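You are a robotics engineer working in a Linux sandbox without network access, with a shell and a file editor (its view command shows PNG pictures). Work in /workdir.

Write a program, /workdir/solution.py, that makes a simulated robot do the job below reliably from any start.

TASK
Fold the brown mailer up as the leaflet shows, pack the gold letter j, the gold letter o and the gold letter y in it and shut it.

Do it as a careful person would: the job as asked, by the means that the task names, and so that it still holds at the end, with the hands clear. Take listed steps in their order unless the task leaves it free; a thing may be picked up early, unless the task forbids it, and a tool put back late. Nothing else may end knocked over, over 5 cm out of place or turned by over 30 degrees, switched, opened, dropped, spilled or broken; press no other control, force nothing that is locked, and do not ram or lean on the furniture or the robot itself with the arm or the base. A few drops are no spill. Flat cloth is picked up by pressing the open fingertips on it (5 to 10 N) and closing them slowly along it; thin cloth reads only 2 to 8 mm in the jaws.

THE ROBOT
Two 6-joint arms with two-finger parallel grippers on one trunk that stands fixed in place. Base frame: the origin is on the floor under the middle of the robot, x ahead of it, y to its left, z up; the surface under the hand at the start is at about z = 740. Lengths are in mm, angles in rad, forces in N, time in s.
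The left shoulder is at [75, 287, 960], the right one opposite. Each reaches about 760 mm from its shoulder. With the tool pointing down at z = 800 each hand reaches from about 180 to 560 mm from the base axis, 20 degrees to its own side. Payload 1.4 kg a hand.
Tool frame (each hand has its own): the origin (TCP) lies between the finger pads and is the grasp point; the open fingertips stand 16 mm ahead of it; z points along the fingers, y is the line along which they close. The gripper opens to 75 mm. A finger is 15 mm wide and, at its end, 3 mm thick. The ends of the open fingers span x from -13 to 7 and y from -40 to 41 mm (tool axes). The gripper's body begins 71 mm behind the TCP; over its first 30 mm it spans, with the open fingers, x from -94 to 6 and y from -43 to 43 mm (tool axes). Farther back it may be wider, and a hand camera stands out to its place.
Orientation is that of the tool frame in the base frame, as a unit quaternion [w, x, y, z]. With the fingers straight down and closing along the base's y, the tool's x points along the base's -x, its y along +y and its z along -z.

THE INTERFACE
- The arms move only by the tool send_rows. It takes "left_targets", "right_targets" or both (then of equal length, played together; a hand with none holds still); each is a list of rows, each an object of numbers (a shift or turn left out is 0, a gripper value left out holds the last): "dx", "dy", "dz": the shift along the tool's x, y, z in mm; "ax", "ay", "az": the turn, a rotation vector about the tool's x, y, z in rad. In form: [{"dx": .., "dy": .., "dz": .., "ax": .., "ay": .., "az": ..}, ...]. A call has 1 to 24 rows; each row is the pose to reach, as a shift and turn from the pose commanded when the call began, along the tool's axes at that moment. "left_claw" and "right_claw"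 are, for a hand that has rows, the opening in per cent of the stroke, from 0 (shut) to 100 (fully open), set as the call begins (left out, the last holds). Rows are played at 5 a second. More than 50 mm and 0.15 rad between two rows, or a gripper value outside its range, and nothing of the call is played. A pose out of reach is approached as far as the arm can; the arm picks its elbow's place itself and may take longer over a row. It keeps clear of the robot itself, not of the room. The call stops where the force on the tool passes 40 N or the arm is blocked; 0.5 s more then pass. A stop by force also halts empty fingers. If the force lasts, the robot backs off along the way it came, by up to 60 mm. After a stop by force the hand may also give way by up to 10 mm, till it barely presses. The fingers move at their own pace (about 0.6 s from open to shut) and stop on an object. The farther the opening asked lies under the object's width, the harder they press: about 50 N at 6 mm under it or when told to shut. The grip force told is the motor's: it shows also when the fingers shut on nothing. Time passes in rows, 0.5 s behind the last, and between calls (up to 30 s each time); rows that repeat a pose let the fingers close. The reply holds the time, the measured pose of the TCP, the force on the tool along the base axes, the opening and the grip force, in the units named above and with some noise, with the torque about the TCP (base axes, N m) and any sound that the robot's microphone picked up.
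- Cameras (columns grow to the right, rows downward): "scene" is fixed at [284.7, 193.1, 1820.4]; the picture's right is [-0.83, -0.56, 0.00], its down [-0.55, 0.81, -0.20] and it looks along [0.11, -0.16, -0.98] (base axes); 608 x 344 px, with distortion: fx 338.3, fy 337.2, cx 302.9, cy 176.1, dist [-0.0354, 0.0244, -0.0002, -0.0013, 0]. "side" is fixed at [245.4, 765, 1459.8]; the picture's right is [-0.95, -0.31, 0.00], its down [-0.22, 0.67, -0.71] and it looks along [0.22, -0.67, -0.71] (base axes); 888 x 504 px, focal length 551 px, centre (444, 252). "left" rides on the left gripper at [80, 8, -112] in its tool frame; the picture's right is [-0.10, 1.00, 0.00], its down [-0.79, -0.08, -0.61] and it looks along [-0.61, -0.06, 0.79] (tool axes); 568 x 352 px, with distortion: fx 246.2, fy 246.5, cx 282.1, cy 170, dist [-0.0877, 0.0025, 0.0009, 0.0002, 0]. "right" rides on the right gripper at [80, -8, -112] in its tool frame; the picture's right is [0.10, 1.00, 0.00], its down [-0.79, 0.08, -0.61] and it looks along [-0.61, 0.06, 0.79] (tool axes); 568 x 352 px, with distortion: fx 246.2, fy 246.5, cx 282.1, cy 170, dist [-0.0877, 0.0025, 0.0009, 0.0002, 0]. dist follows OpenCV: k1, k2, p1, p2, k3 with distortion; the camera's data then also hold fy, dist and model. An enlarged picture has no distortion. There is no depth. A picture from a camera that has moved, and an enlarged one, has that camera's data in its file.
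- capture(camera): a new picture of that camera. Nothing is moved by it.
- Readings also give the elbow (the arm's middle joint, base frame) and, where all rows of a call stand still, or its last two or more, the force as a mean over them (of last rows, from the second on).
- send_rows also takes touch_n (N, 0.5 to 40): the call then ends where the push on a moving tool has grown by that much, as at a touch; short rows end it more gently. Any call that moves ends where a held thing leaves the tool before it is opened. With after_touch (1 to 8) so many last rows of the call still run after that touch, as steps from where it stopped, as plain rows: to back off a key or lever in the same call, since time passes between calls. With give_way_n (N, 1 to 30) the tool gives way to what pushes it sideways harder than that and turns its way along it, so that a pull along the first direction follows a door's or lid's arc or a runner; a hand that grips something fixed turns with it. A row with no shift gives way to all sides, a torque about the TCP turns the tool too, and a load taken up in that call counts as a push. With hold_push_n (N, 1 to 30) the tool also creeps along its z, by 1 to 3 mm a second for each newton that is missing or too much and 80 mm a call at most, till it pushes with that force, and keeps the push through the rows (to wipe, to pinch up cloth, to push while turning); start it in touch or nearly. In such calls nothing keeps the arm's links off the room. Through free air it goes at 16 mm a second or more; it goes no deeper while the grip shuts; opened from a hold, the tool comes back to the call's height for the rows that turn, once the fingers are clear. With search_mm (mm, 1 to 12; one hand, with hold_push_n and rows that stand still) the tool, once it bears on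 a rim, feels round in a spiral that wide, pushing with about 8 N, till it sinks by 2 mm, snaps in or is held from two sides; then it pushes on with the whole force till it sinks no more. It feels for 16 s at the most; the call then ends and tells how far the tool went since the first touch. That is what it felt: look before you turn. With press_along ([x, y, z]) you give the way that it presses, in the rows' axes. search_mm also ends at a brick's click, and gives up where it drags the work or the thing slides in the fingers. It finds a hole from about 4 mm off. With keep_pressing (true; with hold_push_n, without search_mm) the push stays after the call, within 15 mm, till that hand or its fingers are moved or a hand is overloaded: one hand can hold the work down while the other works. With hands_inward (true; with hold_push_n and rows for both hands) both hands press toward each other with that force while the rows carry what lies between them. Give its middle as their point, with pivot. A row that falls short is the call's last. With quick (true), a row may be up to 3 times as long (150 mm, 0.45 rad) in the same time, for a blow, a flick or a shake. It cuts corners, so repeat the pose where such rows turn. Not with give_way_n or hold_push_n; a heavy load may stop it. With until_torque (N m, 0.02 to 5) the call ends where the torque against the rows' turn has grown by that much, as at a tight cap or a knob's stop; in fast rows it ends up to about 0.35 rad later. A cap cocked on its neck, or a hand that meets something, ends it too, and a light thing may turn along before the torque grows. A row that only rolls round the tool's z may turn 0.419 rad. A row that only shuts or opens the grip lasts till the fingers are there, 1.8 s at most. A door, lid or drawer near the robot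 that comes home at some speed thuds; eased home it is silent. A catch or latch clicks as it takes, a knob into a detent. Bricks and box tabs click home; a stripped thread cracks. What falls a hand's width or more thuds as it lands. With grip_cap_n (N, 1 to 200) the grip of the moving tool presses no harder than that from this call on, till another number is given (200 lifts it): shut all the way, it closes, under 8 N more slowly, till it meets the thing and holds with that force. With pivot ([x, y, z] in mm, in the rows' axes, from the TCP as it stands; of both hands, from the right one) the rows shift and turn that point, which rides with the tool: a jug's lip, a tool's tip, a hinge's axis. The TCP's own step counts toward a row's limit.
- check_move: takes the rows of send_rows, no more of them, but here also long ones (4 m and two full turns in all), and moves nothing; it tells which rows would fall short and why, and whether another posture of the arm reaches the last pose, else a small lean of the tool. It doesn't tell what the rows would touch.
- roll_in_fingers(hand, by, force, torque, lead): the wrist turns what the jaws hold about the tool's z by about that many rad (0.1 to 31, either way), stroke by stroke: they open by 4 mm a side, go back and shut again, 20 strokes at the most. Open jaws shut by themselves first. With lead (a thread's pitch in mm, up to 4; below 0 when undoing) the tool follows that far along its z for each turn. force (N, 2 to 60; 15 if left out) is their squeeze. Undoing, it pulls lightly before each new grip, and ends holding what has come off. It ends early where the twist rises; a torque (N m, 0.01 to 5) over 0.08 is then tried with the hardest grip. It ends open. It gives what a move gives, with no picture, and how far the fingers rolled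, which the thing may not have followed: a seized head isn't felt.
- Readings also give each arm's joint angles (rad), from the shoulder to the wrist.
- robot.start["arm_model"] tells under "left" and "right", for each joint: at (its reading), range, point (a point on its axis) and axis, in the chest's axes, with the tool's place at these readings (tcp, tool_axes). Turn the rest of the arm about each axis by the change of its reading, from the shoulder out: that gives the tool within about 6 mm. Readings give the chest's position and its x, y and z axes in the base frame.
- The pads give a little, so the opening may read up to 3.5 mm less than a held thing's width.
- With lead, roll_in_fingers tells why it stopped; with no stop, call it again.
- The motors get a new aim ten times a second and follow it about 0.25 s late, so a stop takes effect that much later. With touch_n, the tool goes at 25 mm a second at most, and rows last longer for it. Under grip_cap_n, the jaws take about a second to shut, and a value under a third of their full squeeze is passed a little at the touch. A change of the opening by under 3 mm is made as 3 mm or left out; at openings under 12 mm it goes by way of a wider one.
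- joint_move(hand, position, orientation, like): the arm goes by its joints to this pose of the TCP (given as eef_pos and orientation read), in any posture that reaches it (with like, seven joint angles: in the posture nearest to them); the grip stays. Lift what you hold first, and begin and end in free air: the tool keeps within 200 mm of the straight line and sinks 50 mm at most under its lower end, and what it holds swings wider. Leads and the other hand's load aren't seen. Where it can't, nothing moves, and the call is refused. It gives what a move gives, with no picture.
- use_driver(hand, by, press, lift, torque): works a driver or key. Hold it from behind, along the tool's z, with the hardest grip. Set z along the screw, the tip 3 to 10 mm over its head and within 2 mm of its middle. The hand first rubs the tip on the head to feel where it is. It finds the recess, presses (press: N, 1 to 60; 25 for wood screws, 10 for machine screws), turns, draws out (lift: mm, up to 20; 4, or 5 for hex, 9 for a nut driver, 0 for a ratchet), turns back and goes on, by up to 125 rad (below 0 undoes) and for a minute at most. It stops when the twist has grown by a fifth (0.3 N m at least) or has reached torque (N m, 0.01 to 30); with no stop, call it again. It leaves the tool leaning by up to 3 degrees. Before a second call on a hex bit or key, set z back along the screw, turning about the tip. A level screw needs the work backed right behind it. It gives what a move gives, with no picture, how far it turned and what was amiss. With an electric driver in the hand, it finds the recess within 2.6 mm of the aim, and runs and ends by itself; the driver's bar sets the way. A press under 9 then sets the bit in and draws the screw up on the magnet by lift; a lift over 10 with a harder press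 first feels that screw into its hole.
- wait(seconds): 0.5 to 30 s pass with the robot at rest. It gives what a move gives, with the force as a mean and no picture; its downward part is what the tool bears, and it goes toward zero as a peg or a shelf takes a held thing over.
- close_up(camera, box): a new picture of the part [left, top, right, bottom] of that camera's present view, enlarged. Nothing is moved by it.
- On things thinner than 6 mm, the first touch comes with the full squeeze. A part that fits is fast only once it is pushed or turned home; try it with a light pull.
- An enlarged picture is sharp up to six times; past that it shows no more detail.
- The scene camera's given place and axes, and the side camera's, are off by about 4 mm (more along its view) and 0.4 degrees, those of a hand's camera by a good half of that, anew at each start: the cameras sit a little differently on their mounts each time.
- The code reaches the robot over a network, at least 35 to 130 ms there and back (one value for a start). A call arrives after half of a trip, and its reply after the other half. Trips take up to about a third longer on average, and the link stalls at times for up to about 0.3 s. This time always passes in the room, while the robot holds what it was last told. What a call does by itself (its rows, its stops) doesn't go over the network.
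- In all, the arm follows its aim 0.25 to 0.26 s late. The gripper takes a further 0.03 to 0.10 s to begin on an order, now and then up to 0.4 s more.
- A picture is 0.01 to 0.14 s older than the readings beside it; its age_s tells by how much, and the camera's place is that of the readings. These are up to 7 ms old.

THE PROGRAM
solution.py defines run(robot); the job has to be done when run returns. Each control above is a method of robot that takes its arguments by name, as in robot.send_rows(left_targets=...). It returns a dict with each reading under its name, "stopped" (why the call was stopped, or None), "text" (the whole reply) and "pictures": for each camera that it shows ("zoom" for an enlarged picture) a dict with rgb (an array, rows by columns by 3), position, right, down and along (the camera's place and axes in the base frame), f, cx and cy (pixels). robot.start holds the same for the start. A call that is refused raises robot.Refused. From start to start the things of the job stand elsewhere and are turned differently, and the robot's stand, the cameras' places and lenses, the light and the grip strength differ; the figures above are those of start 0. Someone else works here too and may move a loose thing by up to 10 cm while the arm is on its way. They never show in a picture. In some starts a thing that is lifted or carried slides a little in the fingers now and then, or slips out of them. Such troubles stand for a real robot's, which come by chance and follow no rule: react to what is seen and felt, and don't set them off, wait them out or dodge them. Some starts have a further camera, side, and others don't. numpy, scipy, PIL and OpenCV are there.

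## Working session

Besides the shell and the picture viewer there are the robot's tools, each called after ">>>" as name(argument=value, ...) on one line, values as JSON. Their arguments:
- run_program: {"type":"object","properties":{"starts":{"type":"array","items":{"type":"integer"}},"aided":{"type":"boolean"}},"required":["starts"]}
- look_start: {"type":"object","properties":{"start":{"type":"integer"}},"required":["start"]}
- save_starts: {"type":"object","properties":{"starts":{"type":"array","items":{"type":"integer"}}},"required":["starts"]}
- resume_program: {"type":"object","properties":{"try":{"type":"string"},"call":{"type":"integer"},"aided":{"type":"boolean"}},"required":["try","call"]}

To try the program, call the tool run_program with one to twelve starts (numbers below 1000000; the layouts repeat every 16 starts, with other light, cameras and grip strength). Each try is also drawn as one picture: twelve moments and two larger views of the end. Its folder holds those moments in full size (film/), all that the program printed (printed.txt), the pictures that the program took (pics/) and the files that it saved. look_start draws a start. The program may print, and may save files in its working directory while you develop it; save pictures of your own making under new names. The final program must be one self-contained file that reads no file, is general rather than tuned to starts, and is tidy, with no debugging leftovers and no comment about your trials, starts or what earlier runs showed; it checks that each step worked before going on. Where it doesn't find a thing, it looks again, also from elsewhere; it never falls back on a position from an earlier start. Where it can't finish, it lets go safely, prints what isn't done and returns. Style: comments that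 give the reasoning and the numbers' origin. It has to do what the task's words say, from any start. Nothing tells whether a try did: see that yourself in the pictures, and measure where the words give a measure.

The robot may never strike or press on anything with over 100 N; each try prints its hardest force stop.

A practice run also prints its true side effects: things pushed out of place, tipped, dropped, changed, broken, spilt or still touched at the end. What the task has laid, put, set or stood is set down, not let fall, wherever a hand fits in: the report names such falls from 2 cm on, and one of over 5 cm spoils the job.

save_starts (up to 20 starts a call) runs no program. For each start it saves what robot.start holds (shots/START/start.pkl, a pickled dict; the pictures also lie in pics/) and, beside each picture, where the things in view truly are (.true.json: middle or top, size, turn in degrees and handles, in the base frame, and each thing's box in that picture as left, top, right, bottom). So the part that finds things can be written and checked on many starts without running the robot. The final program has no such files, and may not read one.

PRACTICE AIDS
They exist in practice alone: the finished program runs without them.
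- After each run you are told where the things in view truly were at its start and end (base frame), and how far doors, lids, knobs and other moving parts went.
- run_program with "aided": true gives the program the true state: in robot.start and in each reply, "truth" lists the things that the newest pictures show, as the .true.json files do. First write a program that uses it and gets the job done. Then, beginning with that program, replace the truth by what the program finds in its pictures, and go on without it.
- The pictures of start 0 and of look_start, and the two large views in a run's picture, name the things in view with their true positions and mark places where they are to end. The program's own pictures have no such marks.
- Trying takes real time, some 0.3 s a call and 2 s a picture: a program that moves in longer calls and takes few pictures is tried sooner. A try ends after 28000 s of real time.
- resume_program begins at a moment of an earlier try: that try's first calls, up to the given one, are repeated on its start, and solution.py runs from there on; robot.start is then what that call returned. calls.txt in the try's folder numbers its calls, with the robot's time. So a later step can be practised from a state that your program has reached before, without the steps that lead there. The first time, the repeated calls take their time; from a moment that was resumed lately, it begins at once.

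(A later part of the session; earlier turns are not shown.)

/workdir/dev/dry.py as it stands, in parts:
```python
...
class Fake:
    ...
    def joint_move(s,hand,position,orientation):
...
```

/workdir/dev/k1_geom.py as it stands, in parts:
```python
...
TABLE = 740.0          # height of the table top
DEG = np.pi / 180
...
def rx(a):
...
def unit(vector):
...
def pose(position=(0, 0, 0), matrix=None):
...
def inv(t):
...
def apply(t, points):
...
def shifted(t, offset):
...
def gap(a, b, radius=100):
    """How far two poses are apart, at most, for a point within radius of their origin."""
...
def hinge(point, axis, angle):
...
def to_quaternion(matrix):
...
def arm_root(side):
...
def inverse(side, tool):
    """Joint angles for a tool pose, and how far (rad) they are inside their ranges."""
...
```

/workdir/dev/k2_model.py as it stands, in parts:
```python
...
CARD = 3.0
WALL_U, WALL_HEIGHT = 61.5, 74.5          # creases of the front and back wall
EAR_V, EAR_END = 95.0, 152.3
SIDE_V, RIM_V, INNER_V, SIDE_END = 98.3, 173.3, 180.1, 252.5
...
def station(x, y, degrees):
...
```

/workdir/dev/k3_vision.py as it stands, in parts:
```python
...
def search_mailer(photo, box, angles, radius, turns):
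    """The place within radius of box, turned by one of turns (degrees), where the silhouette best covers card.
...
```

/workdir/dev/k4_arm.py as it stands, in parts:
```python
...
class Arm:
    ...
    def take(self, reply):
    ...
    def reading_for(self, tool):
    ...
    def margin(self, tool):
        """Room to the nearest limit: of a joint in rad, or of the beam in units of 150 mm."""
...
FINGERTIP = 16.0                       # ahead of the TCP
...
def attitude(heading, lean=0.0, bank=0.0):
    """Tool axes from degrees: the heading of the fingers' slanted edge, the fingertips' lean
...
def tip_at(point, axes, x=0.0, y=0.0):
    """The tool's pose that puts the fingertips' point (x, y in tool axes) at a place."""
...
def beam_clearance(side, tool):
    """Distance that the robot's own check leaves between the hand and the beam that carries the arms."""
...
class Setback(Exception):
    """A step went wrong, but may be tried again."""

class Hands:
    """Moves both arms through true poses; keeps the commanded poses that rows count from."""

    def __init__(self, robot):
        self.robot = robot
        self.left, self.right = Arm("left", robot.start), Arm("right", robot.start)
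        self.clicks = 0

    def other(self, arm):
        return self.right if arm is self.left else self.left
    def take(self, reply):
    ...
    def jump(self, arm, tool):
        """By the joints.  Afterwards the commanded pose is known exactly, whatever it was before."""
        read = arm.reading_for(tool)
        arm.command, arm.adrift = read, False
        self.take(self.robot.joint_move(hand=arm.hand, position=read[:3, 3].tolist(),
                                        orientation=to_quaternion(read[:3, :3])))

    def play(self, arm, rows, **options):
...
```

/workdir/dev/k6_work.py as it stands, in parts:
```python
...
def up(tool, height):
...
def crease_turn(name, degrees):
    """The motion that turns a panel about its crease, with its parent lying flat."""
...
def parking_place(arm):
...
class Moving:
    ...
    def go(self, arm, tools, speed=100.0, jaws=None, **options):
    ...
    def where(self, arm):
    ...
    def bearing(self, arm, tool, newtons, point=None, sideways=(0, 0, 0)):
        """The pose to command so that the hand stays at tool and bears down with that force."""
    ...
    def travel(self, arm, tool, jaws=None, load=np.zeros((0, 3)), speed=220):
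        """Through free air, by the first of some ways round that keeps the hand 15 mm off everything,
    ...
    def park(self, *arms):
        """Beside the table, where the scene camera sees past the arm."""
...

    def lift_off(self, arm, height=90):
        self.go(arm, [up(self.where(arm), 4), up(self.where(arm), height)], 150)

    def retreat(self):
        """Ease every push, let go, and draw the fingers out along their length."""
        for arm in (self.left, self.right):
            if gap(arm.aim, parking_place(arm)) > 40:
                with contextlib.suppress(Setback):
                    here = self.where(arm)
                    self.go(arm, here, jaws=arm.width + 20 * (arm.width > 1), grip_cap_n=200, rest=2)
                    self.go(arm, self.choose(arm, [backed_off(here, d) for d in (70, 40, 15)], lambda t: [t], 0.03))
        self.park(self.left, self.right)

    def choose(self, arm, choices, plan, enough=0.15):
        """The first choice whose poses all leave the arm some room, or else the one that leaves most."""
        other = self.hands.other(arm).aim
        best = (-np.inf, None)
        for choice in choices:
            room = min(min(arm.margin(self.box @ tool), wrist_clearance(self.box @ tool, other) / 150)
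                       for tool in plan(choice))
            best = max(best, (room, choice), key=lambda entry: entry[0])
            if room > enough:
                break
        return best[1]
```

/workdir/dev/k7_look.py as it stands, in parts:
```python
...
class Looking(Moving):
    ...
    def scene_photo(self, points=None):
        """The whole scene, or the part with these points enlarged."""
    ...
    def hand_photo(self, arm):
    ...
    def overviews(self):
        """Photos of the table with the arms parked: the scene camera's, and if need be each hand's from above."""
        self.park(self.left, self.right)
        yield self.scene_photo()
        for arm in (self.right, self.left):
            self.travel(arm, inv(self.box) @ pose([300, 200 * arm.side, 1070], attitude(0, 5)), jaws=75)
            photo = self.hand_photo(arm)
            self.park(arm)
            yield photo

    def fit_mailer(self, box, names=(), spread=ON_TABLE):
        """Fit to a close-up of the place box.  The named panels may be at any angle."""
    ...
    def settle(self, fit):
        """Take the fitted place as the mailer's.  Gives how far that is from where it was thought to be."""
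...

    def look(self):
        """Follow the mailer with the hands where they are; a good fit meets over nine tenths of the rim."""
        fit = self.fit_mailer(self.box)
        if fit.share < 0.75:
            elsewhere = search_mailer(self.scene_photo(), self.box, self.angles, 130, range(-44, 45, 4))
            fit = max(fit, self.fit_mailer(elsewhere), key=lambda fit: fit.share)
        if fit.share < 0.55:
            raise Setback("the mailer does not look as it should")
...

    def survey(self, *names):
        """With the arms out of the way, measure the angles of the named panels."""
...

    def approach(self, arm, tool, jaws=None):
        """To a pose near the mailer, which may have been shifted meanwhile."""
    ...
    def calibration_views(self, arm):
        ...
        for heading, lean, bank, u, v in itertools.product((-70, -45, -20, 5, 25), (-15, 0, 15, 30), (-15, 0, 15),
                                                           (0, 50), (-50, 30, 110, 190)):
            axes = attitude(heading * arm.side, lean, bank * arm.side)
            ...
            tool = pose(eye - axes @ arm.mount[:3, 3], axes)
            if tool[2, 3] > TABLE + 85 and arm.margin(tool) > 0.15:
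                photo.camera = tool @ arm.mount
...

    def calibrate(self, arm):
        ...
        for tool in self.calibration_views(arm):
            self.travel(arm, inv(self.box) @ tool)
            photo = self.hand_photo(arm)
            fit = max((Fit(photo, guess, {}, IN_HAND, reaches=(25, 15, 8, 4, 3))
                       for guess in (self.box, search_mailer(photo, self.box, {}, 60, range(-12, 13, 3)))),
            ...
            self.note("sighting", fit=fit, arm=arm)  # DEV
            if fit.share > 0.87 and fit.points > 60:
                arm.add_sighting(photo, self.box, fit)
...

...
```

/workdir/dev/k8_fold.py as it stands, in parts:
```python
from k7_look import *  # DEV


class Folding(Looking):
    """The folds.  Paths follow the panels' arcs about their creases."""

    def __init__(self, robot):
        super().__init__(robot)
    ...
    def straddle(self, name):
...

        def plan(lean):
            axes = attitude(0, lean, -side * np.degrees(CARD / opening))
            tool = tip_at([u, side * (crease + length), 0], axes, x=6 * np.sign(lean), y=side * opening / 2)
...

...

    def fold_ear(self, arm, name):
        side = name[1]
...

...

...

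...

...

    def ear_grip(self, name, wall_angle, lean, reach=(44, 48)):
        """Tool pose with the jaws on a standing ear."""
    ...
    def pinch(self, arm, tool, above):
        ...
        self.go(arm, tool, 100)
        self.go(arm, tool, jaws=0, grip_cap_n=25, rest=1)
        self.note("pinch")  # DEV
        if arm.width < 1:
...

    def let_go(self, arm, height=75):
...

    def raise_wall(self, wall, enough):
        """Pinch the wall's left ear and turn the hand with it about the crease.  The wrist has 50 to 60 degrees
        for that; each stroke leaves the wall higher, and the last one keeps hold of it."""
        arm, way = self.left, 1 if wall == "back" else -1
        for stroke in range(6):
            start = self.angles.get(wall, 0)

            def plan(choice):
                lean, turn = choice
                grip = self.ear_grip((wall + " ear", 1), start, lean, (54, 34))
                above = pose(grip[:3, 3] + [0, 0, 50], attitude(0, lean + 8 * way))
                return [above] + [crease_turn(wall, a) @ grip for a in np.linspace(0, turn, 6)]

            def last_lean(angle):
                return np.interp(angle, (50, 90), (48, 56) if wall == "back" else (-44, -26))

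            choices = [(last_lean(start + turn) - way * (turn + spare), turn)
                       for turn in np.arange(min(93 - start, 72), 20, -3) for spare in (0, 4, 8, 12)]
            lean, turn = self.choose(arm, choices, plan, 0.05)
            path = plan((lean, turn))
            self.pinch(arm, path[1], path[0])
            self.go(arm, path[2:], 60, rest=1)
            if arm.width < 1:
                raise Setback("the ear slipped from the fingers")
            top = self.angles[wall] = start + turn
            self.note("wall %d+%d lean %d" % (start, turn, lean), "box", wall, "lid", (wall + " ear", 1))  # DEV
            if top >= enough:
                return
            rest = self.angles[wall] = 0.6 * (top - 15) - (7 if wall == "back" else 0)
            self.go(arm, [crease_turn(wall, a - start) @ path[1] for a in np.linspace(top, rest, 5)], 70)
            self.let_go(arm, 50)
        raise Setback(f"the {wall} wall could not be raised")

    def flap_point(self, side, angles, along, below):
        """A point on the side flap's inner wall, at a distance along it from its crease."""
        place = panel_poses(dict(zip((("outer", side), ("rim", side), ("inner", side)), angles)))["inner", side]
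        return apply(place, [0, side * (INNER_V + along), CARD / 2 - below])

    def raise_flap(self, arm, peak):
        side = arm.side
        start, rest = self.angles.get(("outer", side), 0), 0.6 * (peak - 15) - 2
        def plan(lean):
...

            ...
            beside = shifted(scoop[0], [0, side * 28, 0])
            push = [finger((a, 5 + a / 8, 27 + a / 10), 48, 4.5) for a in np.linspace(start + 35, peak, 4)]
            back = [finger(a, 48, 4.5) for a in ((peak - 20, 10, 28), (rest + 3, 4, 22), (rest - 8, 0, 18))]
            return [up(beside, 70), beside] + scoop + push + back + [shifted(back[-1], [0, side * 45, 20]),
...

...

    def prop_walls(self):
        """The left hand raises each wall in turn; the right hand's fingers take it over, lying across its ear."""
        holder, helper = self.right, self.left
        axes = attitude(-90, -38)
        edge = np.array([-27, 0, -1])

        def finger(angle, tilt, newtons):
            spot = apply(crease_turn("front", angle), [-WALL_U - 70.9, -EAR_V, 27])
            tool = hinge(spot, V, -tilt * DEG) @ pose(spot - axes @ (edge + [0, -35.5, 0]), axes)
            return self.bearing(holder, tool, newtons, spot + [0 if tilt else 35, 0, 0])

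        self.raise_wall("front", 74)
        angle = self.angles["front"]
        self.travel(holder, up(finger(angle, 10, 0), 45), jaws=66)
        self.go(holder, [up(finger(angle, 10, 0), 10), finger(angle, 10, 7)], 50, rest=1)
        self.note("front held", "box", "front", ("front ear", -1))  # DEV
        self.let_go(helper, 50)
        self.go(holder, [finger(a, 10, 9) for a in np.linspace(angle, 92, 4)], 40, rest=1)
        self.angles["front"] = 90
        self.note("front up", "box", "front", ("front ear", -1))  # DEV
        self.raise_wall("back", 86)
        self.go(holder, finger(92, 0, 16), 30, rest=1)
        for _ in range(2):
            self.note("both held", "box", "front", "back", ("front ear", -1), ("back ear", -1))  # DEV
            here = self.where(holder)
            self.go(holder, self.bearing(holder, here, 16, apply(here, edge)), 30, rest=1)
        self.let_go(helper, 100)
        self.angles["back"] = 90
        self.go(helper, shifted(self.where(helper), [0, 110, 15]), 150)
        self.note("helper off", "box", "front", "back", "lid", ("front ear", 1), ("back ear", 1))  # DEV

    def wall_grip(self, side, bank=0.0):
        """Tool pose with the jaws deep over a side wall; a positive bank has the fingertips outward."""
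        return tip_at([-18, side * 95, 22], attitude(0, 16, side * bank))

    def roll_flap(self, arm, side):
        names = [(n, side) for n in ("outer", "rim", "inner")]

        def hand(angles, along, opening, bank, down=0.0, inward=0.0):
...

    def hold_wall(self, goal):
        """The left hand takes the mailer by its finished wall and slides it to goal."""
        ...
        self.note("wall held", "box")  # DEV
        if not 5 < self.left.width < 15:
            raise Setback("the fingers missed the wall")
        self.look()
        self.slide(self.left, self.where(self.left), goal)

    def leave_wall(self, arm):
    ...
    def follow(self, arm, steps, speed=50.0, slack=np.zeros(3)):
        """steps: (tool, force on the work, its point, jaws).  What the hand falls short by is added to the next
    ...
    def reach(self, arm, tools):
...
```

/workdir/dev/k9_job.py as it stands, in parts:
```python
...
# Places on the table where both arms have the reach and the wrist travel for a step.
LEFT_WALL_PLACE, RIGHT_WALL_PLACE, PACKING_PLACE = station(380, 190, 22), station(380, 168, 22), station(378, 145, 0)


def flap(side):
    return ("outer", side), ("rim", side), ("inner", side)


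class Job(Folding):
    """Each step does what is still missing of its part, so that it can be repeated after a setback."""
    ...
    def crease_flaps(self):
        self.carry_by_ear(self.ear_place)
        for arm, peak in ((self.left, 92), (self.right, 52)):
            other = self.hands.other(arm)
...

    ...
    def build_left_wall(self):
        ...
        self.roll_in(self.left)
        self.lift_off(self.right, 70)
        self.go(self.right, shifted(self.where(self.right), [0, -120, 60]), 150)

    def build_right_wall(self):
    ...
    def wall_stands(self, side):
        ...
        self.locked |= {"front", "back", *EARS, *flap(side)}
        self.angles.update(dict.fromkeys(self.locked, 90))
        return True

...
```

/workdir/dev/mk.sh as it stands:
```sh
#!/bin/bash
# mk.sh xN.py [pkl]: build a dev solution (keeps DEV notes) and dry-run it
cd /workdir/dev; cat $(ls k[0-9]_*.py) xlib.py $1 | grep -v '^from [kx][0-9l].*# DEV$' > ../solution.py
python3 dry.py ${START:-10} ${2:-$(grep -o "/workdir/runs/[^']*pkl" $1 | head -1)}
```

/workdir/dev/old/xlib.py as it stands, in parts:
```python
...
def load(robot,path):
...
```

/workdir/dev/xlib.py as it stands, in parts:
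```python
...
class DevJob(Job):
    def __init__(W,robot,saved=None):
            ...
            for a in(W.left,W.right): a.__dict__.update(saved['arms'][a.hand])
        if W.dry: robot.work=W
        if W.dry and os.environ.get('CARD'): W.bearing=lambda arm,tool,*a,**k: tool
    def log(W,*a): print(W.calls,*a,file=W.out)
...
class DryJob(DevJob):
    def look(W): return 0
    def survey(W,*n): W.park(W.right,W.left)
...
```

```bash
cd /workdir/dev && mkdir -p old && for f in k4_arm k6_work k7_look k8_fold k9_job; do cp $f.py old/${f}_054.py; done && python3 - <<'E'
import re
def sub(f,a,b):
    s=open(f).read(); assert s.count(a)==1,(f,a[:60],s.count(a)); open(f,'w').write(s.replace(a,b))
def block(f,start,end,new):
    s=open(f).read(); i=s.index(start); j=s.index(end,i); open(f,'w').write(s[:i]+new+s[j:])

# ---- k4
sub('k4_arm.py','''        arm.command, arm.adrift = read, False
        self.take(self.robot.joint_move(hand=arm.hand, position=read[:3, 3].tolist(),
                                        orientation=to_quaternion(read[:3, :3])))
''','''        try:
            reply = self.robot.joint_move(hand=arm.hand, position=read[:3, 3].tolist(),
                                          orientation=to_quaternion(read[:3, :3]))
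        except self.robot.Refused as refusal:
            raise Setback(f"the {arm.hand} arm cannot get there: {refusal}") from refusal
        arm.command, arm.adrift = read, False
        self.take(reply)
''')

# ---- k6
block('k6_work.py','    def lift_off(','    def choose(','''    def lift_off(self, arm, height=90):
        """Straight up.  Where that is beyond the wrist's travel, the fingers lean away from the shoulder."""
        here = self.where(arm)
        goal, axis = up(here, height), unit(np.cross(here[:3, 3] - apply(inv(self.box), arm_root(arm.side)), [0, 0, 1]))

        def plan(lean):
            return [hinge(goal[:3, 3], axis, lean * DEG) @ goal]

        self.go(arm, [up(here, 4)] + plan(self.choose(arm, (0, 6, 12, 18, 26, 34), plan, 0.03)), 150)

    def retreat(self):
        """Ease every push, let go, and rise over the flaps, which may spring up to 160 mm, before going aside."""
        for arm in (self.left, self.right):
            if gap(arm.aim, parking_place(arm)) > 40:
                with contextlib.suppress(Setback):
                    self.go(arm, self.where(arm), 60)
                    self.go(arm, self.where(arm), jaws=arm.width + 20 * (arm.width > 1), grip_cap_n=200, rest=2)
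                    self.lift_off(arm, max(200 - self.where(arm)[2, 3], 50))
        for arm in (self.left, self.right):
            try:
                self.park(arm)
            except Setback:
                self.hands.jump(arm, parking_place(arm))

''')

# ---- k7
sub('k7_look.py','pose([300, 200 * arm.side, 1070], attitude(0, 5))','pose([300, 200 * arm.side, 1010], attitude(0, 14))')
block('k7_look.py','    def look(self):','    def survey(','''    def look(self, *names):
        """Follow the mailer, and the named panels, with the hands where they are.
        A good fit meets over nine tenths of the rim."""
        fit = self.fit_mailer(self.box, names)
        if fit.share < 0.75:
            elsewhere = search_mailer(self.scene_photo(), self.box, self.angles, 130, range(-44, 45, 4))
            fit = max(fit, self.fit_mailer(elsewhere, names), key=lambda fit: fit.share)
        if fit.share < 0.55:
            raise Setback("the mailer does not look as it should")
        self.angles.update({name: fit.angles[name] for name in names})
        return self.settle(fit)

''')
sub('k7_look.py','''                                                           (0, 50), (-50, 30, 110, 190)):''','''                                                           (0, 50, 100), (-50, 30, 110, 190)):''')
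sub('k7_look.py','''            if tool[2, 3] > TABLE + 85 and arm.margin(tool) > 0.15:''','''            # Nearer to the robot than x = 200, the beam that carries the arms hides the blank's front.
            if eye[0] > 200 and tool[2, 3] > TABLE + 85 and arm.margin(tool) > 0.15:''')
block('k7_look.py','''            self.travel(arm, inv(self.box) @ tool)
            photo = self.hand_photo(arm)
            fit = max((Fit''','''            photo = self.hand_photo(arm)
            fit = max((Fit''','''            with contextlib.suppress(Setback):      # a view from short of the pose serves as well
                self.travel(arm, inv(self.box) @ tool)
''')
sub('k7_look.py','fit.share > 0.87 and fit.points > 60','fit.share * fit.points > 55 and fit.share > 0.8')

# ---- k8
block('k8_fold.py','        def plan(lean):\n            axes = attitude(0, lean, -side * np.degrees(CARD / opening))','    def fold_ear(','''        def plan(lean, deeper=0.0):
            axes = attitude(0, lean, -side * np.degrees((CARD + deeper) / opening))
            tool = tip_at([u, side * (crease + length), -deeper], axes, x=6 * np.sign(lean), y=side * opening / 2)
            near = [shifted(tool, [0, side * out, z]) for out, z in ((12, 70), (12, 8), (12, -1), (-3, -1))]
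            return near + [self.bearing(arm, crease_turn(name, a) @ tool, 20, foot) for a in np.linspace(0, turn, 6)]

        lean = self.choose(arm, (15, 22, 30, 38, 8, 0, -8), plan)
        for deeper in (0.5, 2, 3.5):      # a fingertip that stands too high rides over the card's end
            path = plan(lean, deeper)
            self.approach(arm, path[0], jaws=opening)
            self.reach(arm, path[1:4])
            self.go(arm, path[4], 40)
            self.go(arm, path[4], jaws=0, grip_cap_n=7.5, rest=1)
            self.note("grip")  # DEV
            self.go(arm, path[5:], 70)
            self.note("raised", name)  # DEV
            lifted = arm.width > length / 2
            self.go(arm, path[-1] if lifted else up(self.where(arm), 10), jaws=75, grip_cap_n=200, rest=1)
            self.go(arm, [up(self.where(arm), 8), up(self.where(arm), 30)])
            if lifted:
                self.travel(arm, up(path[0], 15))
                self.angles[name] = 20
                return
        raise Setback("a panel's end slips from the finger")

''')
sub('k8_fold.py','self.go(arm, tool, jaws=0, grip_cap_n=25, rest=1)\n        self.note("pinch")','self.go(arm, tool, jaws=0, grip_cap_n=40, rest=1)\n        self.note("pinch")')
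block('k8_fold.py','    def raise_wall(','    def flap_point(','''    def raise_wall(self, wall, enough):
        """Pinch the wall's left ear and turn the hand with it about the crease.  The wrist has 50 to 60 degrees
        for that; each stroke leaves the wall higher, and the last one keeps hold of it."""
        arm, way = self.left, 1 if wall == "back" else -1

        def turned(grip, start, end):
            """The crease's spring would lift the floor off the table, so the hand also bears down."""
            return [self.bearing(arm, crease_turn(wall, a - start) @ grip, np.interp(a, (15, 50), (0, 4)),
                                 np.array([way * WALL_U, EAR_V, 0])) for a in np.linspace(start, end, 6)]

        def last_lean(angle):
            return np.interp(angle, (50, 90), (48, 56) if wall == "back" else (-44, -26))

        for _ in range(8):
            start = self.angles.get(wall, 0)

            def plan(choice):
                lean, turn = choice
                grip = self.ear_grip((wall + " ear", 1), start, lean, (54, 34))
                above = pose(grip[:3, 3] + [0, 0, 50], attitude(0, lean + 8 * way))
                return [above] + [crease_turn(wall, a) @ grip for a in np.linspace(0, turn, 4)]

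            choices = [(last_lean(start + turn) - way * (turn + spare), turn)
                       for turn in np.arange(min(93 - start, 72), 15, -3) for spare in (0, 4, 8, 12)]
            lean, turn = self.choose(arm, choices, plan, 0.05)
            above, grip, *_, high = plan((lean, turn))
            self.pinch(arm, grip, above)
            self.go(arm, turned(grip, start, start + turn)[1:], 60, rest=1)
            if arm.width < 1:
                raise Setback("the ear slipped from the fingers")
            top = self.angles[wall] = start + turn
            self.note("wall %d+%d lean %d" % (start, turn, lean), "box", wall, "lid", (wall + " ear", 1))  # DEV
            self.look(wall)
            self.note("  seen %.0f" % self.angles[wall])  # DEV
            if self.angles[wall] < top - 6:      # the ear has turned in the fingers
                top = self.angles[wall]
            self.angles[wall] = top
            if top >= enough:
                return
            rest = self.angles[wall] = 0.6 * (top - 15) - (7 if wall == "back" else 1)
            self.go(arm, [crease_turn(wall, a - top) @ high for a in np.linspace(top, rest, 5)[1:]], 70)
            self.let_go(arm, 50)
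        raise Setback(f"the {wall} wall could not be raised")

''')
sub('k8_fold.py','''            push = [finger((a, 5 + a / 8, 27 + a / 10), 48, 4.5) for a in np.linspace(start + 35, peak, 4)]
            back = [finger(a, 48, 4.5) for''','''            push = [finger((a, 8, 33), 55, 4.5) for a in np.linspace(start + 35, peak, 4)]
            back = [finger(a, 52, 4.5) for''')
block('k8_fold.py','    def prop_walls(','    def wall_grip(','''    def prop_walls(self):
        """The left hand raises each wall in turn; the right hand's fingers take it over, lying across its ear."""
        holder, helper = self.right, self.left
        axes = attitude(-90, -38)
        edge = np.array([-27, 0, -1])

        def finger(angle, tilt, newtons):
            spot = apply(crease_turn("front", angle), [-WALL_U - 70.9, -EAR_V, 29])
            tool = hinge(spot, V, -tilt * DEG) @ pose(spot - axes @ (edge + [0, -33.5, 0]), axes)
            return self.bearing(holder, tool, newtons, spot + [0 if tilt else 33, 0, 0], 0.15 * U if tilt else 0 * U)

        def check_hold(tilt):
            if gap(self.where(holder), finger(90, tilt, 0), 0) > 16:
                raise Setback("a wall has slipped from under the finger")

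        self.raise_wall("front", 85)
        angle = self.angles["front"]
        self.travel(holder, up(finger(angle, 10, 0), 45), jaws=62)
        self.go(holder, [up(finger(angle, 10, 0), 10), finger(angle, 10, 4), finger(90, 10, 12)], 50, rest=1)
        self.note("front held", "box", "front", ("front ear", -1))  # DEV
        self.let_go(helper, 50)
        self.go(holder, finger(92, 10, 12), 40, rest=1)
        self.angles["front"] = 90
        self.note("front up %.0f" % gap(self.where(holder), finger(90, 10, 0), 0), "box", "front", ("front ear", -1))  # DEV
        check_hold(10)
        self.raise_wall("back", 86)
        self.go(holder, finger(92, 0, 16), 30, rest=1)
        for _ in range(2):
            here = self.where(holder)
            self.go(holder, self.bearing(holder, here, 16, apply(here, edge)), 30, rest=1)
        self.note("both held %.0f" % gap(self.where(holder), finger(90, 0, 0), 0), "box", "front", "back", ("front ear", -1), ("back ear", -1))  # DEV
        self.let_go(helper, 100)
        self.angles["back"] = 90
        self.go(helper, shifted(self.where(helper), [0, 110, 15]), 150)
        self.note("helper off", "box", "front", "back", "lid", ("front ear", 1), ("back ear", 1))  # DEV
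        check_hold(0)

''')
block('k8_fold.py','    def wall_grip(','    def hold_wall(','''    def wall_grip(self, side):
        """Tool pose with the jaws deep over a side wall."""
        return tip_at([-18, side * 95, 22], attitude(0, 16))

    def roll_flap(self, arm):
        """One fingertip raises the outer wall and then wipes the rest of the flap over its top.  Rim and inner wall
        yield at nearly the same moment; only a finger that is near them and slides away from them bends the rim."""
        side, rest = arm.side, self.angles["outer", arm.side]
        top = np.array([-22, side * SIDE_V, 76.5])

        def finger(spot, opening, bank):
            return tip_at(spot, attitude(0, 16, -side * bank), y=-side * (opening / 2 + 1.5))

        def on_flap(angles, along, *hand):
            return finger(self.flap_point(side, angles, along, 1.5) + top[0] * U, *hand)

        under = [on_flap((rest + a, 1, 21), along, 6, 54) for a, along in ((-6, 76), (-1, 50), (5, 20), (9, -8))]
        rise = [on_flap((a, 0, 0), -16, 6, np.interp(a, (40, 88), (54, 28))) for a in np.linspace(rest + 14, 90, 5)]
        start = shifted(under[0], [0, side * 25, 0])
        self.approach(arm, up(start, 60), jaws=6)
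        self.go(arm, [start] + under + rise, 80)
        self.note("up", "box", *flap(side))  # DEV
        self.angles.update(dict(zip(flap(side), (90, 45, 45))))
        self.go(arm, [on_flap((90, 1, 21), -6, 44, 26)] * 3 + [on_flap((90, 3, 23), 13, 44, 24)], 50, jaws=44, rest=1)
        slack = np.zeros(3)
        for angle, bank, newtons in ((24, 24, 3), (40, 22, 5), (57, 20, 6), (76, 20, 6), (97, 20, 6), (118, 18, 5), (138, 14, 4)):
            tip = apply(self.where(arm), [0, -side * 23.5, FINGERTIP])
            self.note(" r %.1f phi %.0f" % (np.linalg.norm((tip - top)[1:]), np.degrees(np.arctan2(-side * (tip - top)[1], (tip - top)[2]))), *flap(side))  # DEV
            radius, turn = np.clip(np.linalg.norm((tip - top)[1:]) + 2.5, 20, 24 + angle / 9), rx(side * angle * DEG)
            spot = top + turn @ [0, 0, radius]
            slack = self.follow(arm, [(finger(spot, 44, bank), newtons * turn @ [0, -side, 0.45], spot, None)], slack=slack)
        self.note("rolled", "box", *flap(side))  # DEV

    def seat_tabs(self, arm):
        """The jaws bring the tabs over their slots and the palm presses on the rim.  Clamped, the inner wall cannot
        slide down; it does at an opening between 9.2 and 10.6 mm, the double wall being 9.8 mm thick."""
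        side, clicks = arm.side, self.hands.clicks
        spot = np.array([-48, side * 95, 79])

        def palm(height):
            return tip_at([12, side * 95, height], attitude(0, 40))

        self.go(arm, palm(28), 60, jaws=40, rest=1)
        self.note("palm", "box", *flap(side))  # DEV
        self.go(arm, palm(26), jaws=14, grip_cap_n=200, rest=2)
        self.note("closed", "box", *flap(side))  # DEV
        # The soft arm presses harder on a line that slants away from its shoulder.
        press = self.bearing(arm, palm(19), 22, spot, (spot - apply(inv(self.box), arm_root(side))) * [1, 1, 0] / 1400)
        self.go(arm, press, 80, rest=1)
        for opening in (0, 10, 0, 9.4, 0, 10.6, 16, 10, 0, 9.7):
            self.go(arm, press, jaws=opening, rest=3)
            self.note("jaws %.1f" % opening, "box", *flap(side))  # DEV
            if self.hands.clicks - clicks >= 2:
                self.go(arm, self.where(arm), 60)
                return
        raise Setback("the tabs did not click")

    def roll_in(self, arm):
        self.roll_flap(arm)
        self.seat_tabs(arm)
        self.seated[arm.side] = True
        self.angles.update(dict.fromkeys(flap(arm.side), 90))
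        self.leave_wall(arm)

''')
sub('k8_fold.py','''from k7_look import *  # DEV

''','''from k7_look import *  # DEV


def flap(side):
    return ("outer", side), ("rim", side), ("inner", side)

''')
sub('k9_job.py','''def flap(side):
    return ("outer", side), ("rim", side), ("inner", side)


''','')
sub('k9_job.py','(self.right, 52))','(self.right, 56))')
sub('k9_job.py','''        self.lift_off(self.right, 70)
        self.go(self.right, shifted(self.where(self.right), [0, -120, 60]), 150)
''','''        self.lift_off(self.right, 100)
''')
sub('k9_job.py','''        self.angles.update(dict.fromkeys(self.locked, 90))
''','''        self.angles.update(dict.fromkeys(self.locked, 90), front=88)      # its ears have a little play
''')
sub('xlib.py','    def look(W): return 0','    def look(W,*n): return 0')
E
cat x21.py; for s in 0 2 3 6 9; do START=$s ./mk.sh x21.py 2>&1 | grep -v tight | tr '\n' ';' | cut -c1-900; echo; done
```

```text
from xlib import *  # DEV
def run(robot):
    dev_run(robot)
left 7 [1.4 1.1 1.6 1.2 1.1 2.7];right 7 [0.7 0.8 1.3 1.1 1.  2. ];Setback in raising front and back and locking the left wall: a wall has slipped from under the finger.;Traceback (most recent call last):;  File "/workdir/dev/dry.py", line 86, in <module>;    runpy.run_path('/workdir/solution.py')['run'](F);    ~~~~~~~~~~~~~~~~~~~~~~~~~~~~~~~~~~~~~~~~~~~~~^^^;  File "/workdir/solution.py", line 1912, in run;    dev_run(robot);    ~~~~~~~^^^^^^^;  File "/workdir/solution.py", line 1905, in dev_run;    W.stage=action.__name__; W.attempt(what,action,check); W.keep(W.stage);                             ~~~~~~~~~^^^^^^^^^^^^^^^^^^^;  File "/workdir/solution.py", line 1780, in attempt;    if part():;       ~~~~^^;  File "/workdir/solution.py", line 1634, in build_left_wall;    self.prop_walls();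    ~~~~~~~~~~~~~~~^^;  File "/workdir/solution.py", line 1341, in prop_walls;    self.raise_wall("f

left 7 [1.3 1.3 1.7 1.2 1.1 2.8];right 7 [0.7 0.9 1.4 1.2 1.1 2.2];Setback in raising front and back and locking the left wall: a wall has slipped from under the finger.;Traceback (most recent call last):;  File "/workdir/dev/dry.py", line 86, in <module>;    runpy.run_path('/workdir/solution.py')['run'](F);    ~~~~~~~~~~~~~~~~~~~~~~~~~~~~~~~~~~~~~~~~~~~~~^^^;  File "/workdir/solution.py", line 1912, in run;    dev_run(robot);    ~~~~~~~^^^^^^^;  File "/workdir/solution.py", line 1905, in dev_run;    W.stage=action.__name__; W.attempt(what,action,check); W.keep(W.stage);                             ~~~~~~~~~^^^^^^^^^^^^^^^^^^^;  File "/workdir/solution.py", line 1780, in attempt;    if part():;       ~~~~^^;  File "/workdir/solution.py", line 1634, in build_left_wall;    self.prop_walls();    ~~~~~~~~~~~~~~~^^;  File "/workdir/solution.py", line 1341, in prop_walls;    self.raise_wall("f

left 7 [1.6 1.1 1.6 1.3 1.2 2.8];right 7 [0.6 0.7 1.3 1.2 0.9 1.8];Setback in raising front and back and locking the left wall: a wall has slipped from under the finger.;Traceback (most recent call last):;  File "/workdir/dev/dry.py", line 86, in <module>;    runpy.run_path('/workdir/solution.py')['run'](F);    ~~~~~~~~~~~~~~~~~~~~~~~~~~~~~~~~~~~~~~~~~~~~~^^^;  File "/workdir/solution.py", line 1912, in run;    dev_run(robot);    ~~~~~~~^^^^^^^;  File "/workdir/solution.py", line 1905, in dev_run;    W.stage=action.__name__; W.attempt(what,action,check); W.keep(W.stage);                             ~~~~~~~~~^^^^^^^^^^^^^^^^^^^;  File "/workdir/solution.py", line 1780, in attempt;    if part():;       ~~~~^^;  File "/workdir/solution.py", line 1634, in build_left_wall;    self.prop_walls();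    ~~~~~~~~~~~~~~~^^;  File "/workdir/solution.py", line 1341, in prop_walls;    self.raise_wall("f

left 7 [1.3 1.1 1.5 1.2 1.2 2.4];right 7 [0.7 0.8 1.4 1.1 1.1 2.2];Setback in raising front and back and locking the left wall: a wall has slipped from under the finger.;Traceback (most recent call last):;  File "/workdir/dev/dry.py", line 86, in <module>;    runpy.run_path('/workdir/solution.py')['run'](F);    ~~~~~~~~~~~~~~~~~~~~~~~~~~~~~~~~~~~~~~~~~~~~~^^^;  File "/workdir/solution.py", line 1912, in run;    dev_run(robot);    ~~~~~~~^^^^^^^;  File "/workdir/solution.py", line 1905, in dev_run;    W.stage=action.__name__; W.attempt(what,action,check); W.keep(W.stage);                             ~~~~~~~~~^^^^^^^^^^^^^^^^^^^;  File "/workdir/solution.py", line 1780, in attempt;    if part():;       ~~~~^^;  File "/workdir/solution.py", line 1634, in build_left_wall;    self.prop_walls();    ~~~~~~~~~~~~~~~^^;  File "/workdir/solution.py", line 1341, in prop_walls;    self.raise_wall("f

left 7 [1.1 1.2 1.5 1.1 1.1 2.2];right 7 [0.8 1.1 1.7 1.3 1.1 2.4];Setback in raising front and back and locking the left wall: a wall has slipped from under the finger.;Traceback (most recent call last):;  File "/workdir/dev/dry.py", line 86, in <module>;    runpy.run_path('/workdir/solution.py')['run'](F);    ~~~~~~~~~~~~~~~~~~~~~~~~~~~~~~~~~~~~~~~~~~~~~^^^;  File "/workdir/solution.py", line 1912, in run;    dev_run(robot);    ~~~~~~~^^^^^^^;  File "/workdir/solution.py", line 1905, in dev_run;    W.stage=action.__name__; W.attempt(what,action,check); W.keep(W.stage);                             ~~~~~~~~~^^^^^^^^^^^^^^^^^^^;  File "/workdir/solution.py", line 1780, in attempt;    if part():;       ~~~~^^;  File "/workdir/solution.py", line 1634, in build_left_wall;    self.prop_walls();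    ~~~~~~~~~~~~~~~^^;  File "/workdir/solution.py", line 1341, in prop_walls;    self.raise_wall("f
```

```bash
cd /workdir/dev && cat > ed.py <<'E'
def sub(f,a,b,n=1):
    s=open(f).read(); assert s.count(a)==n,(f,a[:60],s.count(a)); open(f,'w').write(s.replace(a,b))
def block(f,start,end,new):
    s=open(f).read(); i=s.index(start); j=s.index(end,i); open(f,'w').write(s[:i]+new+s[j:])
E
python3 - <<'E'
from ed import *
import re
sub('k4_arm.py','''class Hands:
''','''def expect(condition, trouble):
    if not condition:
        raise Setback(trouble)


class Hands:
''')
sub('k8_fold.py','''            if gap(self.where(holder), finger(90, tilt, 0), 0) > 16:
                raise Setback("a wall has slipped from under the finger")
''','''            expect(gap(self.where(holder), finger(90, tilt, 0), 0) < 18, "a wall has slipped from under the finger")
''')
for f in ('k7_look.py','k8_fold.py','k9_job.py'):
    s=open(f).read()
    s=re.sub(r'if arm\.width < (\d+):\n\s+raise Setback\((.*)\)\n',r'expect(arm.width > \1, \2)\n',s)
    open(f,'w').write(s)
sub('k8_fold.py','''        if not 5 < self.left.width < 15:
            raise Setback("the fingers missed the wall")
''','''        expect(5 < self.left.width < 15, "the fingers missed the wall")
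''')
sub('k8_fold.py','start = self.angles.get(wall, 0)\n','start = min(self.angles.get(wall, 0), 65)\n')
sub('xlib.py','''        if W.dry: robot.work=W
''','''        if W.dry: robot.work=W; globals()['expect']=lambda *a: None
''')
E
for s in 0 2 3 6 9; do START=$s ./mk.sh x21.py 2>&1 | grep -v "tight\|^left 7\|^right 7" | tr '\n' ';' | cut -c1-900; echo; done; CARD=1 START=0 ./mk.sh x21.py 2>&1 | cut -c1-150
```

```text
!! build_left_wall roll_flap 1385 l beam -38 call 209 ;!! build_left_wall seat_tabs 1413 l beam -15 call 220 ;!! build_left_wall seat_tabs 1415 l beam -15 call 221 ;!! build_left_wall seat_tabs 1418 l beam -15 call 222 ;!! build_left_wall leave_wall 1441 l beam -15 call 223 ;!! build_left_wall leave_wall 1442 l beam -8 call 224 ;dry ok, calls 374;DONE 374 374;

!! build_left_wall roll_flap 1385 l beam -38 call 208 ;!! build_left_wall seat_tabs 1413 l beam -15 call 219 ;!! build_left_wall seat_tabs 1415 l beam -15 call 220 ;!! build_left_wall seat_tabs 1418 l beam -15 call 221 ;!! build_left_wall leave_wall 1441 l beam -15 call 222 ;!! build_left_wall leave_wall 1442 l beam -8 call 223 ;dry ok, calls 373;DONE 373 373;

!! build_left_wall roll_flap 1385 l beam -38 call 210 ;!! build_left_wall seat_tabs 1413 l beam -15 call 221 ;!! build_left_wall seat_tabs 1415 l beam -15 call 222 ;!! build_left_wall seat_tabs 1418 l beam -15 call 223 ;!! build_left_wall leave_wall 1441 l beam -15 call 224 ;!! build_left_wall leave_wall 1442 l beam -8 call 225 ;dry ok, calls 374;DONE 374 374;

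!! build_left_wall roll_flap 1385 l beam -38 call 208 ;!! build_left_wall seat_tabs 1413 l beam -15 call 219 ;!! build_left_wall seat_tabs 1415 l beam -15 call 220 ;!! build_left_wall seat_tabs 1418 l beam -15 call 221 ;!! build_left_wall leave_wall 1441 l beam -15 call 222 ;!! build_left_wall leave_wall 1442 l beam -8 call 223 ;dry ok, calls 372;DONE 372 372;

!! build_left_wall roll_flap 1385 l beam -38 call 208 ;!! build_left_wall seat_tabs 1413 l beam -15 call 219 ;!! build_left_wall seat_tabs 1415 l beam -15 call 220 ;!! build_left_wall seat_tabs 1418 l beam -15 call 221 ;!! build_left_wall leave_wall 1441 l beam -15 call 222 ;!! build_left_wall leave_wall 1442 l beam -8 call 223 ;dry ok, calls 372;DONE 372 372;

pack_letters travel tight {'room': np.float64(3.0000000000000178), 'a': np.float64(31.943888085991944), 'b': np.float64(9.75944889772483), 'tried': 29
!! stand_ears pinch 1247 l card ('back ear', 1) -1 call 40 
!! stand_ears slide 1241 l card ('back ear', 1) -4 call 41 
!! build_left_wall pinch 1247 l card ('back ear', 1) -1 call 149 
!! build_left_wall slide 1241 l card ('back ear', 1) -2 call 150 
!! build_left_wall pinch 1247 l card ('front ear', 1) -1 call 172 
!! build_left_wall raise_wall 1282 l card ('front ear', 1) -1 call 173 
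!! build_left_wall raise_wall 1294 l card ('front ear', 1) -1 call 174 
!! build_left_wall raise_wall 1282 l card ('back ear', 1) -1 call 201 
!! build_left_wall raise_wall 1294 l card ('back ear', 1) -1 call 194 
!! build_left_wall prop_walls 1354 r card ('wing', -1) -7 call 202 
!! build_left_wall prop_walls 1357 r card ('wing', -1) -7 call 203 
!! build_left_wall roll_flap 1385 l beam -38 call 209 
!! build_left_wall roll_flap 1385 l card ('inner', 1) -13 call 209 
!! build_left_wall follow 1512 l card ('inner', 1) -5 call 217 
!! build_left_wall seat_tabs 1407 l card ('inner', 1) -11 call 218 
!! build_left_wall seat_tabs 1409 l card ('inner', 1) -11 call 219 
!! build_left_wall seat_tabs 1413 l card ('rim', 1) -1 call 220 
!! build_left_wall seat_tabs 1413 l card ('inner', 1) -12 call 220 
!! build_left_wall seat_tabs 1415 l card ('front ear', 1) -1 call 221 
!! build_left_wall seat_tabs 1415 l card ('back ear', 1) -1 call 221 
!! build_left_wall seat_tabs 1415 l card ('outer', 1) -3 call 221 
!! build_left_wall seat_tabs 1415 l card ('rim', 1) -3 call 221 
!! build_left_wall seat_tabs 1415 l card ('inner', 1) -12 call 221 
!! build_left_wall seat_tabs 1418 l card ('front ear', 1) -1 call 222 
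!! build_left_wall seat_tabs 1418 l card ('back ear', 1) -1 call 222 
!! build_left_wall seat_tabs 1418 l card ('outer', 1) -3 call 222 
!! build_left_wall seat_tabs 1418 l card ('rim', 1) -3 call 222 
!! build_left_wall seat_tabs 1418 l card ('inner', 1) -12 call 222 
!! build_left_wall lift_off 930 r card ('wing', -1) -3 call 226 
!! build_right_wall hold_wall 1434 l card ('front ear', 1) -0 call 233 
!! build_right_wall hold_wall 1434 l card ('back ear', 1) -0 call 233 
!! build_right_wall hold_wall 1434 l card ('outer', 1) -3 call 233 
!! build_right_wall hold_wall 1434 l card ('rim', 1) -4 call 233 
!! build_right_wall hold_wall 1434 l card ('inner', 1) -3 call 233 
!! build_right_wall slide 1241 l card ('front ear', 1) -8 call 234 
!! build_right_wall slide 1241 l card ('back ear', 1) -5 call 254 
!! build_right_wall slide 1241 l card ('outer', 1) -9 call 254 
!! build_right_wall slide 1241 l card ('rim', 1) -10 call 254 
!! build_right_wall slide 1241 l card ('inner', 1) -10 call 254 
!! build_right_wall roll_flap 1385 r card ('inner', -1) -12 call 236 
!! build_right_wall follow 1512 r card ('inner', -1) -5 call 244 
!! build_right_wall seat_tabs 1407 r card ('inner', -1) -11 call 245 
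!! build_right_wall seat_tabs 1409 r card ('inner', -1) -11 call 246 
!! build_right_wall seat_tabs 1413 r card ('rim', -1) -1 call 247 
!! build_right_wall seat_tabs 1413 r card ('inner', -1) -12 call 247 
!! build_right_wall seat_tabs 1415 r card ('front ear', -1) -0 call 248 
!! build_right_wall seat_tabs 1415 r card ('back ear', -1) -0 call 248 
!! build_right_wall seat_tabs 1415 r card ('outer', -1) -3 call 248 
!! build_right_wall seat_tabs 1415 r card ('rim', -1) -3 call 248 
!! build_right_wall seat_tabs 1415 r card ('inner', -1) -13 call 248 
!! build_right_wall seat_tabs 1418 r card ('front ear', -1) -0 call 249 
!! build_right_wall seat_tabs 1418 r card ('back ear', -1) -0 call 249 
!! build_right_wall seat_tabs 1418 r card ('outer', -1) -3 call 249 
!! build_right_wall seat_tabs 1418 r card ('rim', -1) -3 call 249 
!! build_right_wall seat_tabs 1418 r card ('inner', -1) -13 call 249 
!! build_right_wall slide 1241 l card lid -12 call 254 
!! build_right_wall slide 1241 l card ('wing', 1) -8 call 254 
!! fold_wings hold_lid 1455 l card lid 0 call 307 
!! fold_wings hold_lid 1455 l card tuck -0 call 307 
!! fold_wings fold_wing 1481 r card ('wing', -1) 1 call 309 
!! fold_wings fold_wing 1482 r card ('wing', -1) -5 call 310 
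!! fold_wings fold_wing 1484 r card lid -0 call 311 
!! fold_wings fold_wing 1484 r card tuck 1 call 311 
!! fold_wings fold_wing 1484 r card ('wing', -1) -0 call 311 
!! fold_wings fold_wing 1486 r card ('wing', -1) -1 call 312 
!! fold_wings hold_lid 1455 r card lid 0 call 321 
!! fold_wings hold_lid 1455 r card tuck -0 call 321 
!! fold_wings fold_wing 1481 l card ('wing', 1) 1 call 323 
!! fold_wings fold_wing 1482 l card ('wing', 1) -3 call 324 
!! fold_wings fold_wing 1484 l card lid -0 call 325 
!! fold_wings fold_wing 1484 l card tuck 0 call 325 
!! fold_tuck hold_lid 1455 r card lid 0 call 336 
!! fold_tuck hold_lid 1455 r card tuck -0 call 336 
!! fold_tuck crease_tuck 1500 r joint -8 call 341 [ 0.8  0.8  2.4 -1.6 -0.5 -1.7]
!! fold_tuck crease_tuck 1503 r joint 1 call 342 [ 0.8  0.7  2.4 -1.5 -0.5 -1.6]
!! fold_tuck crease_tuck 1503 r card tuck -4 call 342 
!! close_lid follow 1512 l card tuck -13 call 358 
!! close_lid follow 1512 l card lid -4 call 356 
!! close_lid shut_lid 1544 l card lid -3 call 369 
dry ok, calls 375
left 7 [1.4 1.1 1.6 1.2 1.1 2.7]
right 7 [0.7 0.8 1.3 1.1 1.  2. ]
DONE 375 375
```

```bash
cd /workdir/dev && cat > t.py <<'E'
from xlib import *
st=pickle.load(open('/workdir/shots/0/start.pkl','rb'))
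W=DryJob(type('F',(),dict(start=st,dry=True))())
for place in ((380,190,22),(392,190,22),(400,180,22),(392,185,16)):
    W.box=station(*place); L,R=W.left,W.right
    bc=lambda t,a=L: round(beam_clearance(a.side,a.reading_for(W.box@t))); jm=lambda t,a=L: round(100*inverse(a.side,a.reading_for(W.box@t))[1])
    print(place)
    print(' palm',[(l,u,bc(t),jm(t)) for l,u in((40,12),(40,28),(36,22),(32,14)) for t in [tip_at([u,95,79.5-87*np.cos(l*DEG)+6*np.sin(l*DEG)],attitude(0,l))]])
    for lean in (16,4,-8):
        def on(a,al,o,b,u=-22): return tip_at(W.flap_point(1,a,al,1.5)+u*U,attitude(0,lean,-b),y=-(o/2+1.5))
        P=[shifted(on((39,1,21),76,6,54),[0,25,0])]+[on((45+a,1,21),al,6,54) for a,al in((-6,76),(-1,50),(5,20),(9,-8))]+[on((a,0,0),-16,6,np.interp(a,(40,88),(54,28))) for a in (59,75,90)]
        print(' under lean',lean,[(bc(t),jm(t)) for t in P])
    axes=attitude(-90,-38); spot=apply(crease_turn('front',90),[-WALL_U-70.9,-EAR_V,29])
    T=[hinge(spot,V,-tilt*DEG)@pose(spot-axes@[-27,-33.5,-1],axes) for tilt in(10,0)]
    print(' prop',[jm(t,R) for t in T+[up(T[0],45),W.bearing(R,T[1],16)]])
E
python3 t.py
```

```text
(380, 190, 22)
 palm [(40, 12, 11, 33), (40, 28, 26, 38), (36, 22, 26, 42), (32, 14, 24, 45)]
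 under lean 16 [(18, 58), (18, 60), (2, 58), (-18, 57), (-37, 56), (-16, 48), (11, 46), (30, 47)]
 under lean 4 [(32, 36), (33, 46), (19, 60), (3, 63), (-11, 62), (12, 72), (40, 69), (60, 70)]
 under lean -8 [(47, 17), (50, 24), (40, 36), (28, 50), (17, 62), (41, 77), (69, 82), (90, 85)]
 prop [17, 17, 17, 17]
(392, 190, 22)
 palm [(40, 12, 24, 37), (40, 28, 39, 43), (36, 22, 38, 47), (32, 14, 37, 50)]
 under lean 16 [(18, 61), (18, 59), (3, 58), (-14, 57), (-26, 57), (-7, 51), (19, 50), (37, 52)]
 under lean 4 [(33, 38), (36, 47), (24, 62), (10, 63), (-1, 62), (21, 76), (48, 73), (68, 75)]
 under lean -8 [(51, 17), (55, 24), (47, 36), (37, 50), (28, 62), (50, 76), (78, 81), (99, 83)]
 prop [19, 19, 19, 19]
(400, 180, 22)
 palm [(40, 12, 32, 42), (40, 28, 47, 47), (36, 22, 46, 51), (32, 14, 45, 54)]
 under lean 16 [(18, 60), (19, 58), (6, 57), (-9, 57), (-19, 56), (-1, 50), (24, 50), (43, 53)]
 under lean 4 [(35, 42), (38, 52), (28, 63), (16, 61), (6, 61), (27, 75), (54, 74), (74, 76)]
 under lean -8 [(55, 20), (60, 28), (52, 40), (43, 54), (35, 66), (57, 79), (84, 84), (105, 84)]
 prop [22, 22, 22, 22]
(392, 185, 16)
 palm [(40, 12, 29, 39), (40, 28, 45, 45), (36, 22, 45, 49), (32, 14, 43, 52)]
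 under lean 16 [(22, 53), (24, 60), (14, 58), (2, 57), (-6, 57), (9, 64), (30, 61), (46, 60)]
 under lean 4 [(45, 28), (48, 37), (40, 51), (30, 64), (22, 63), (39, 78), (62, 85), (79, 84)]
 under lean -8 [(70, 6), (75, 14), (68, 25), (60, 37), (53, 48), (71, 65), (94, 71), (112, 75)]
 prop [6, 5, 6, 5]
```

```bash
cd /workdir/dev && python3 - <<'E'
from ed import *
block('k8_fold.py','        def finger(spot, opening, bank):','        slack = np.zeros(3)\n        for angle, bank, newtons','''        def finger(spot, opening, bank, lean=16):
            return tip_at(spot, attitude(0, lean, -side * bank), y=-side * (opening / 2 + 1.5))

        def on_flap(angles, along, *hand):
            return finger(self.flap_point(side, angles, along, 1.5) + top[0] * U, *hand)

        def plan(lean):
            under = [on_flap((rest + a, 1, 21), along, 6, 54, lean) for a, along in ((-6, 76), (-1, 50), (5, 20), (9, -8))]
            rise = [on_flap((a, 0, 0), -16, 6, np.interp(a, (40, 88), (54, 28)), np.interp(a, (60, 90), (lean, 16)))
                    for a in np.linspace(rest + 14, 90, 5)]
            return [shifted(under[0], [0, side * 25, z]) for z in (60, 0)] + under + rise

        path = plan(self.choose(arm, (16, 8, 0, -8), plan, 0.1))
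        self.approach(arm, path[0], jaws=6)
        self.go(arm, path[1:], 80)
        self.note("up", "box", *flap(side))  # DEV
        self.angles.update(dict(zip(flap(side), (90, 45, 45))))
        self.go(arm, [on_flap((90, 1, 21), -6, 44, 26)] * 3 + [on_flap((90, 3, 23), 13, 44, 24)], 50, jaws=44, rest=1)
''')
sub('k8_fold.py','spot = np.array([-48, side * 95, 79])','spot = np.array([-35, side * 95, 79])')
sub('k8_fold.py','tip_at([12, side * 95, height], attitude(0, 40))','tip_at([22, side * 95, height], attitude(0, 37))')
sub('k8_fold.py','palm(28), 60','palm(26), 60')
sub('k8_fold.py','palm(26), jaws=14','palm(24), jaws=14')
sub('k8_fold.py','palm(19), 22','palm(16), 22')
sub('k9_job.py','station(380, 190, 22), station(380, 168, 22)','station(388, 190, 22), station(382, 168, 22)')
E
for s in 0 9; do START=$s ./mk.sh x21.py 2>&1 | grep -v "tight\|^left 7\|^right 7" | tr '\n' ';' | cut -c1-900; echo; done; grep "wall [0-9]" /tmp/dry/log.txt | cut -c1-40; CARD=1 START=0 ./mk.sh x21.py 2>&1 | grep "roll_flap\|seat_tabs\|leave_wall" | grep -v "ear'\|rim\|outer\|inner" | cut -c1-150; ./mk.sh x21.py >/dev/null 2>&1
```

```text
!! build_left_wall roll_flap 1389 l beam 4 call 209 ;dry ok, calls 374;DONE 374 374;

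!! build_left_wall roll_flap 1389 l beam 4 call 208 ;dry ok, calls 372;DONE 372 372;

157 wall 0+51 lean 7 l [-74.  94.  38.] 
165 wall 20+51 lean 16 l [-48.  94.  37.
173 wall 32+48 lean 17 l [-36.  94.  34.
181 wall 38+48 lean 21 l [-30.  94.  32.
193 wall 0+72 lean -19 l [ 43. 103.  37.
201 wall 27+65 lean -9 l [ 23. 103.  28.
!! build_left_wall roll_flap 1389 l beam 4 call 209 
!! build_left_wall roll_flap 1389 l card ('wing', 1) -2 call 209 
```

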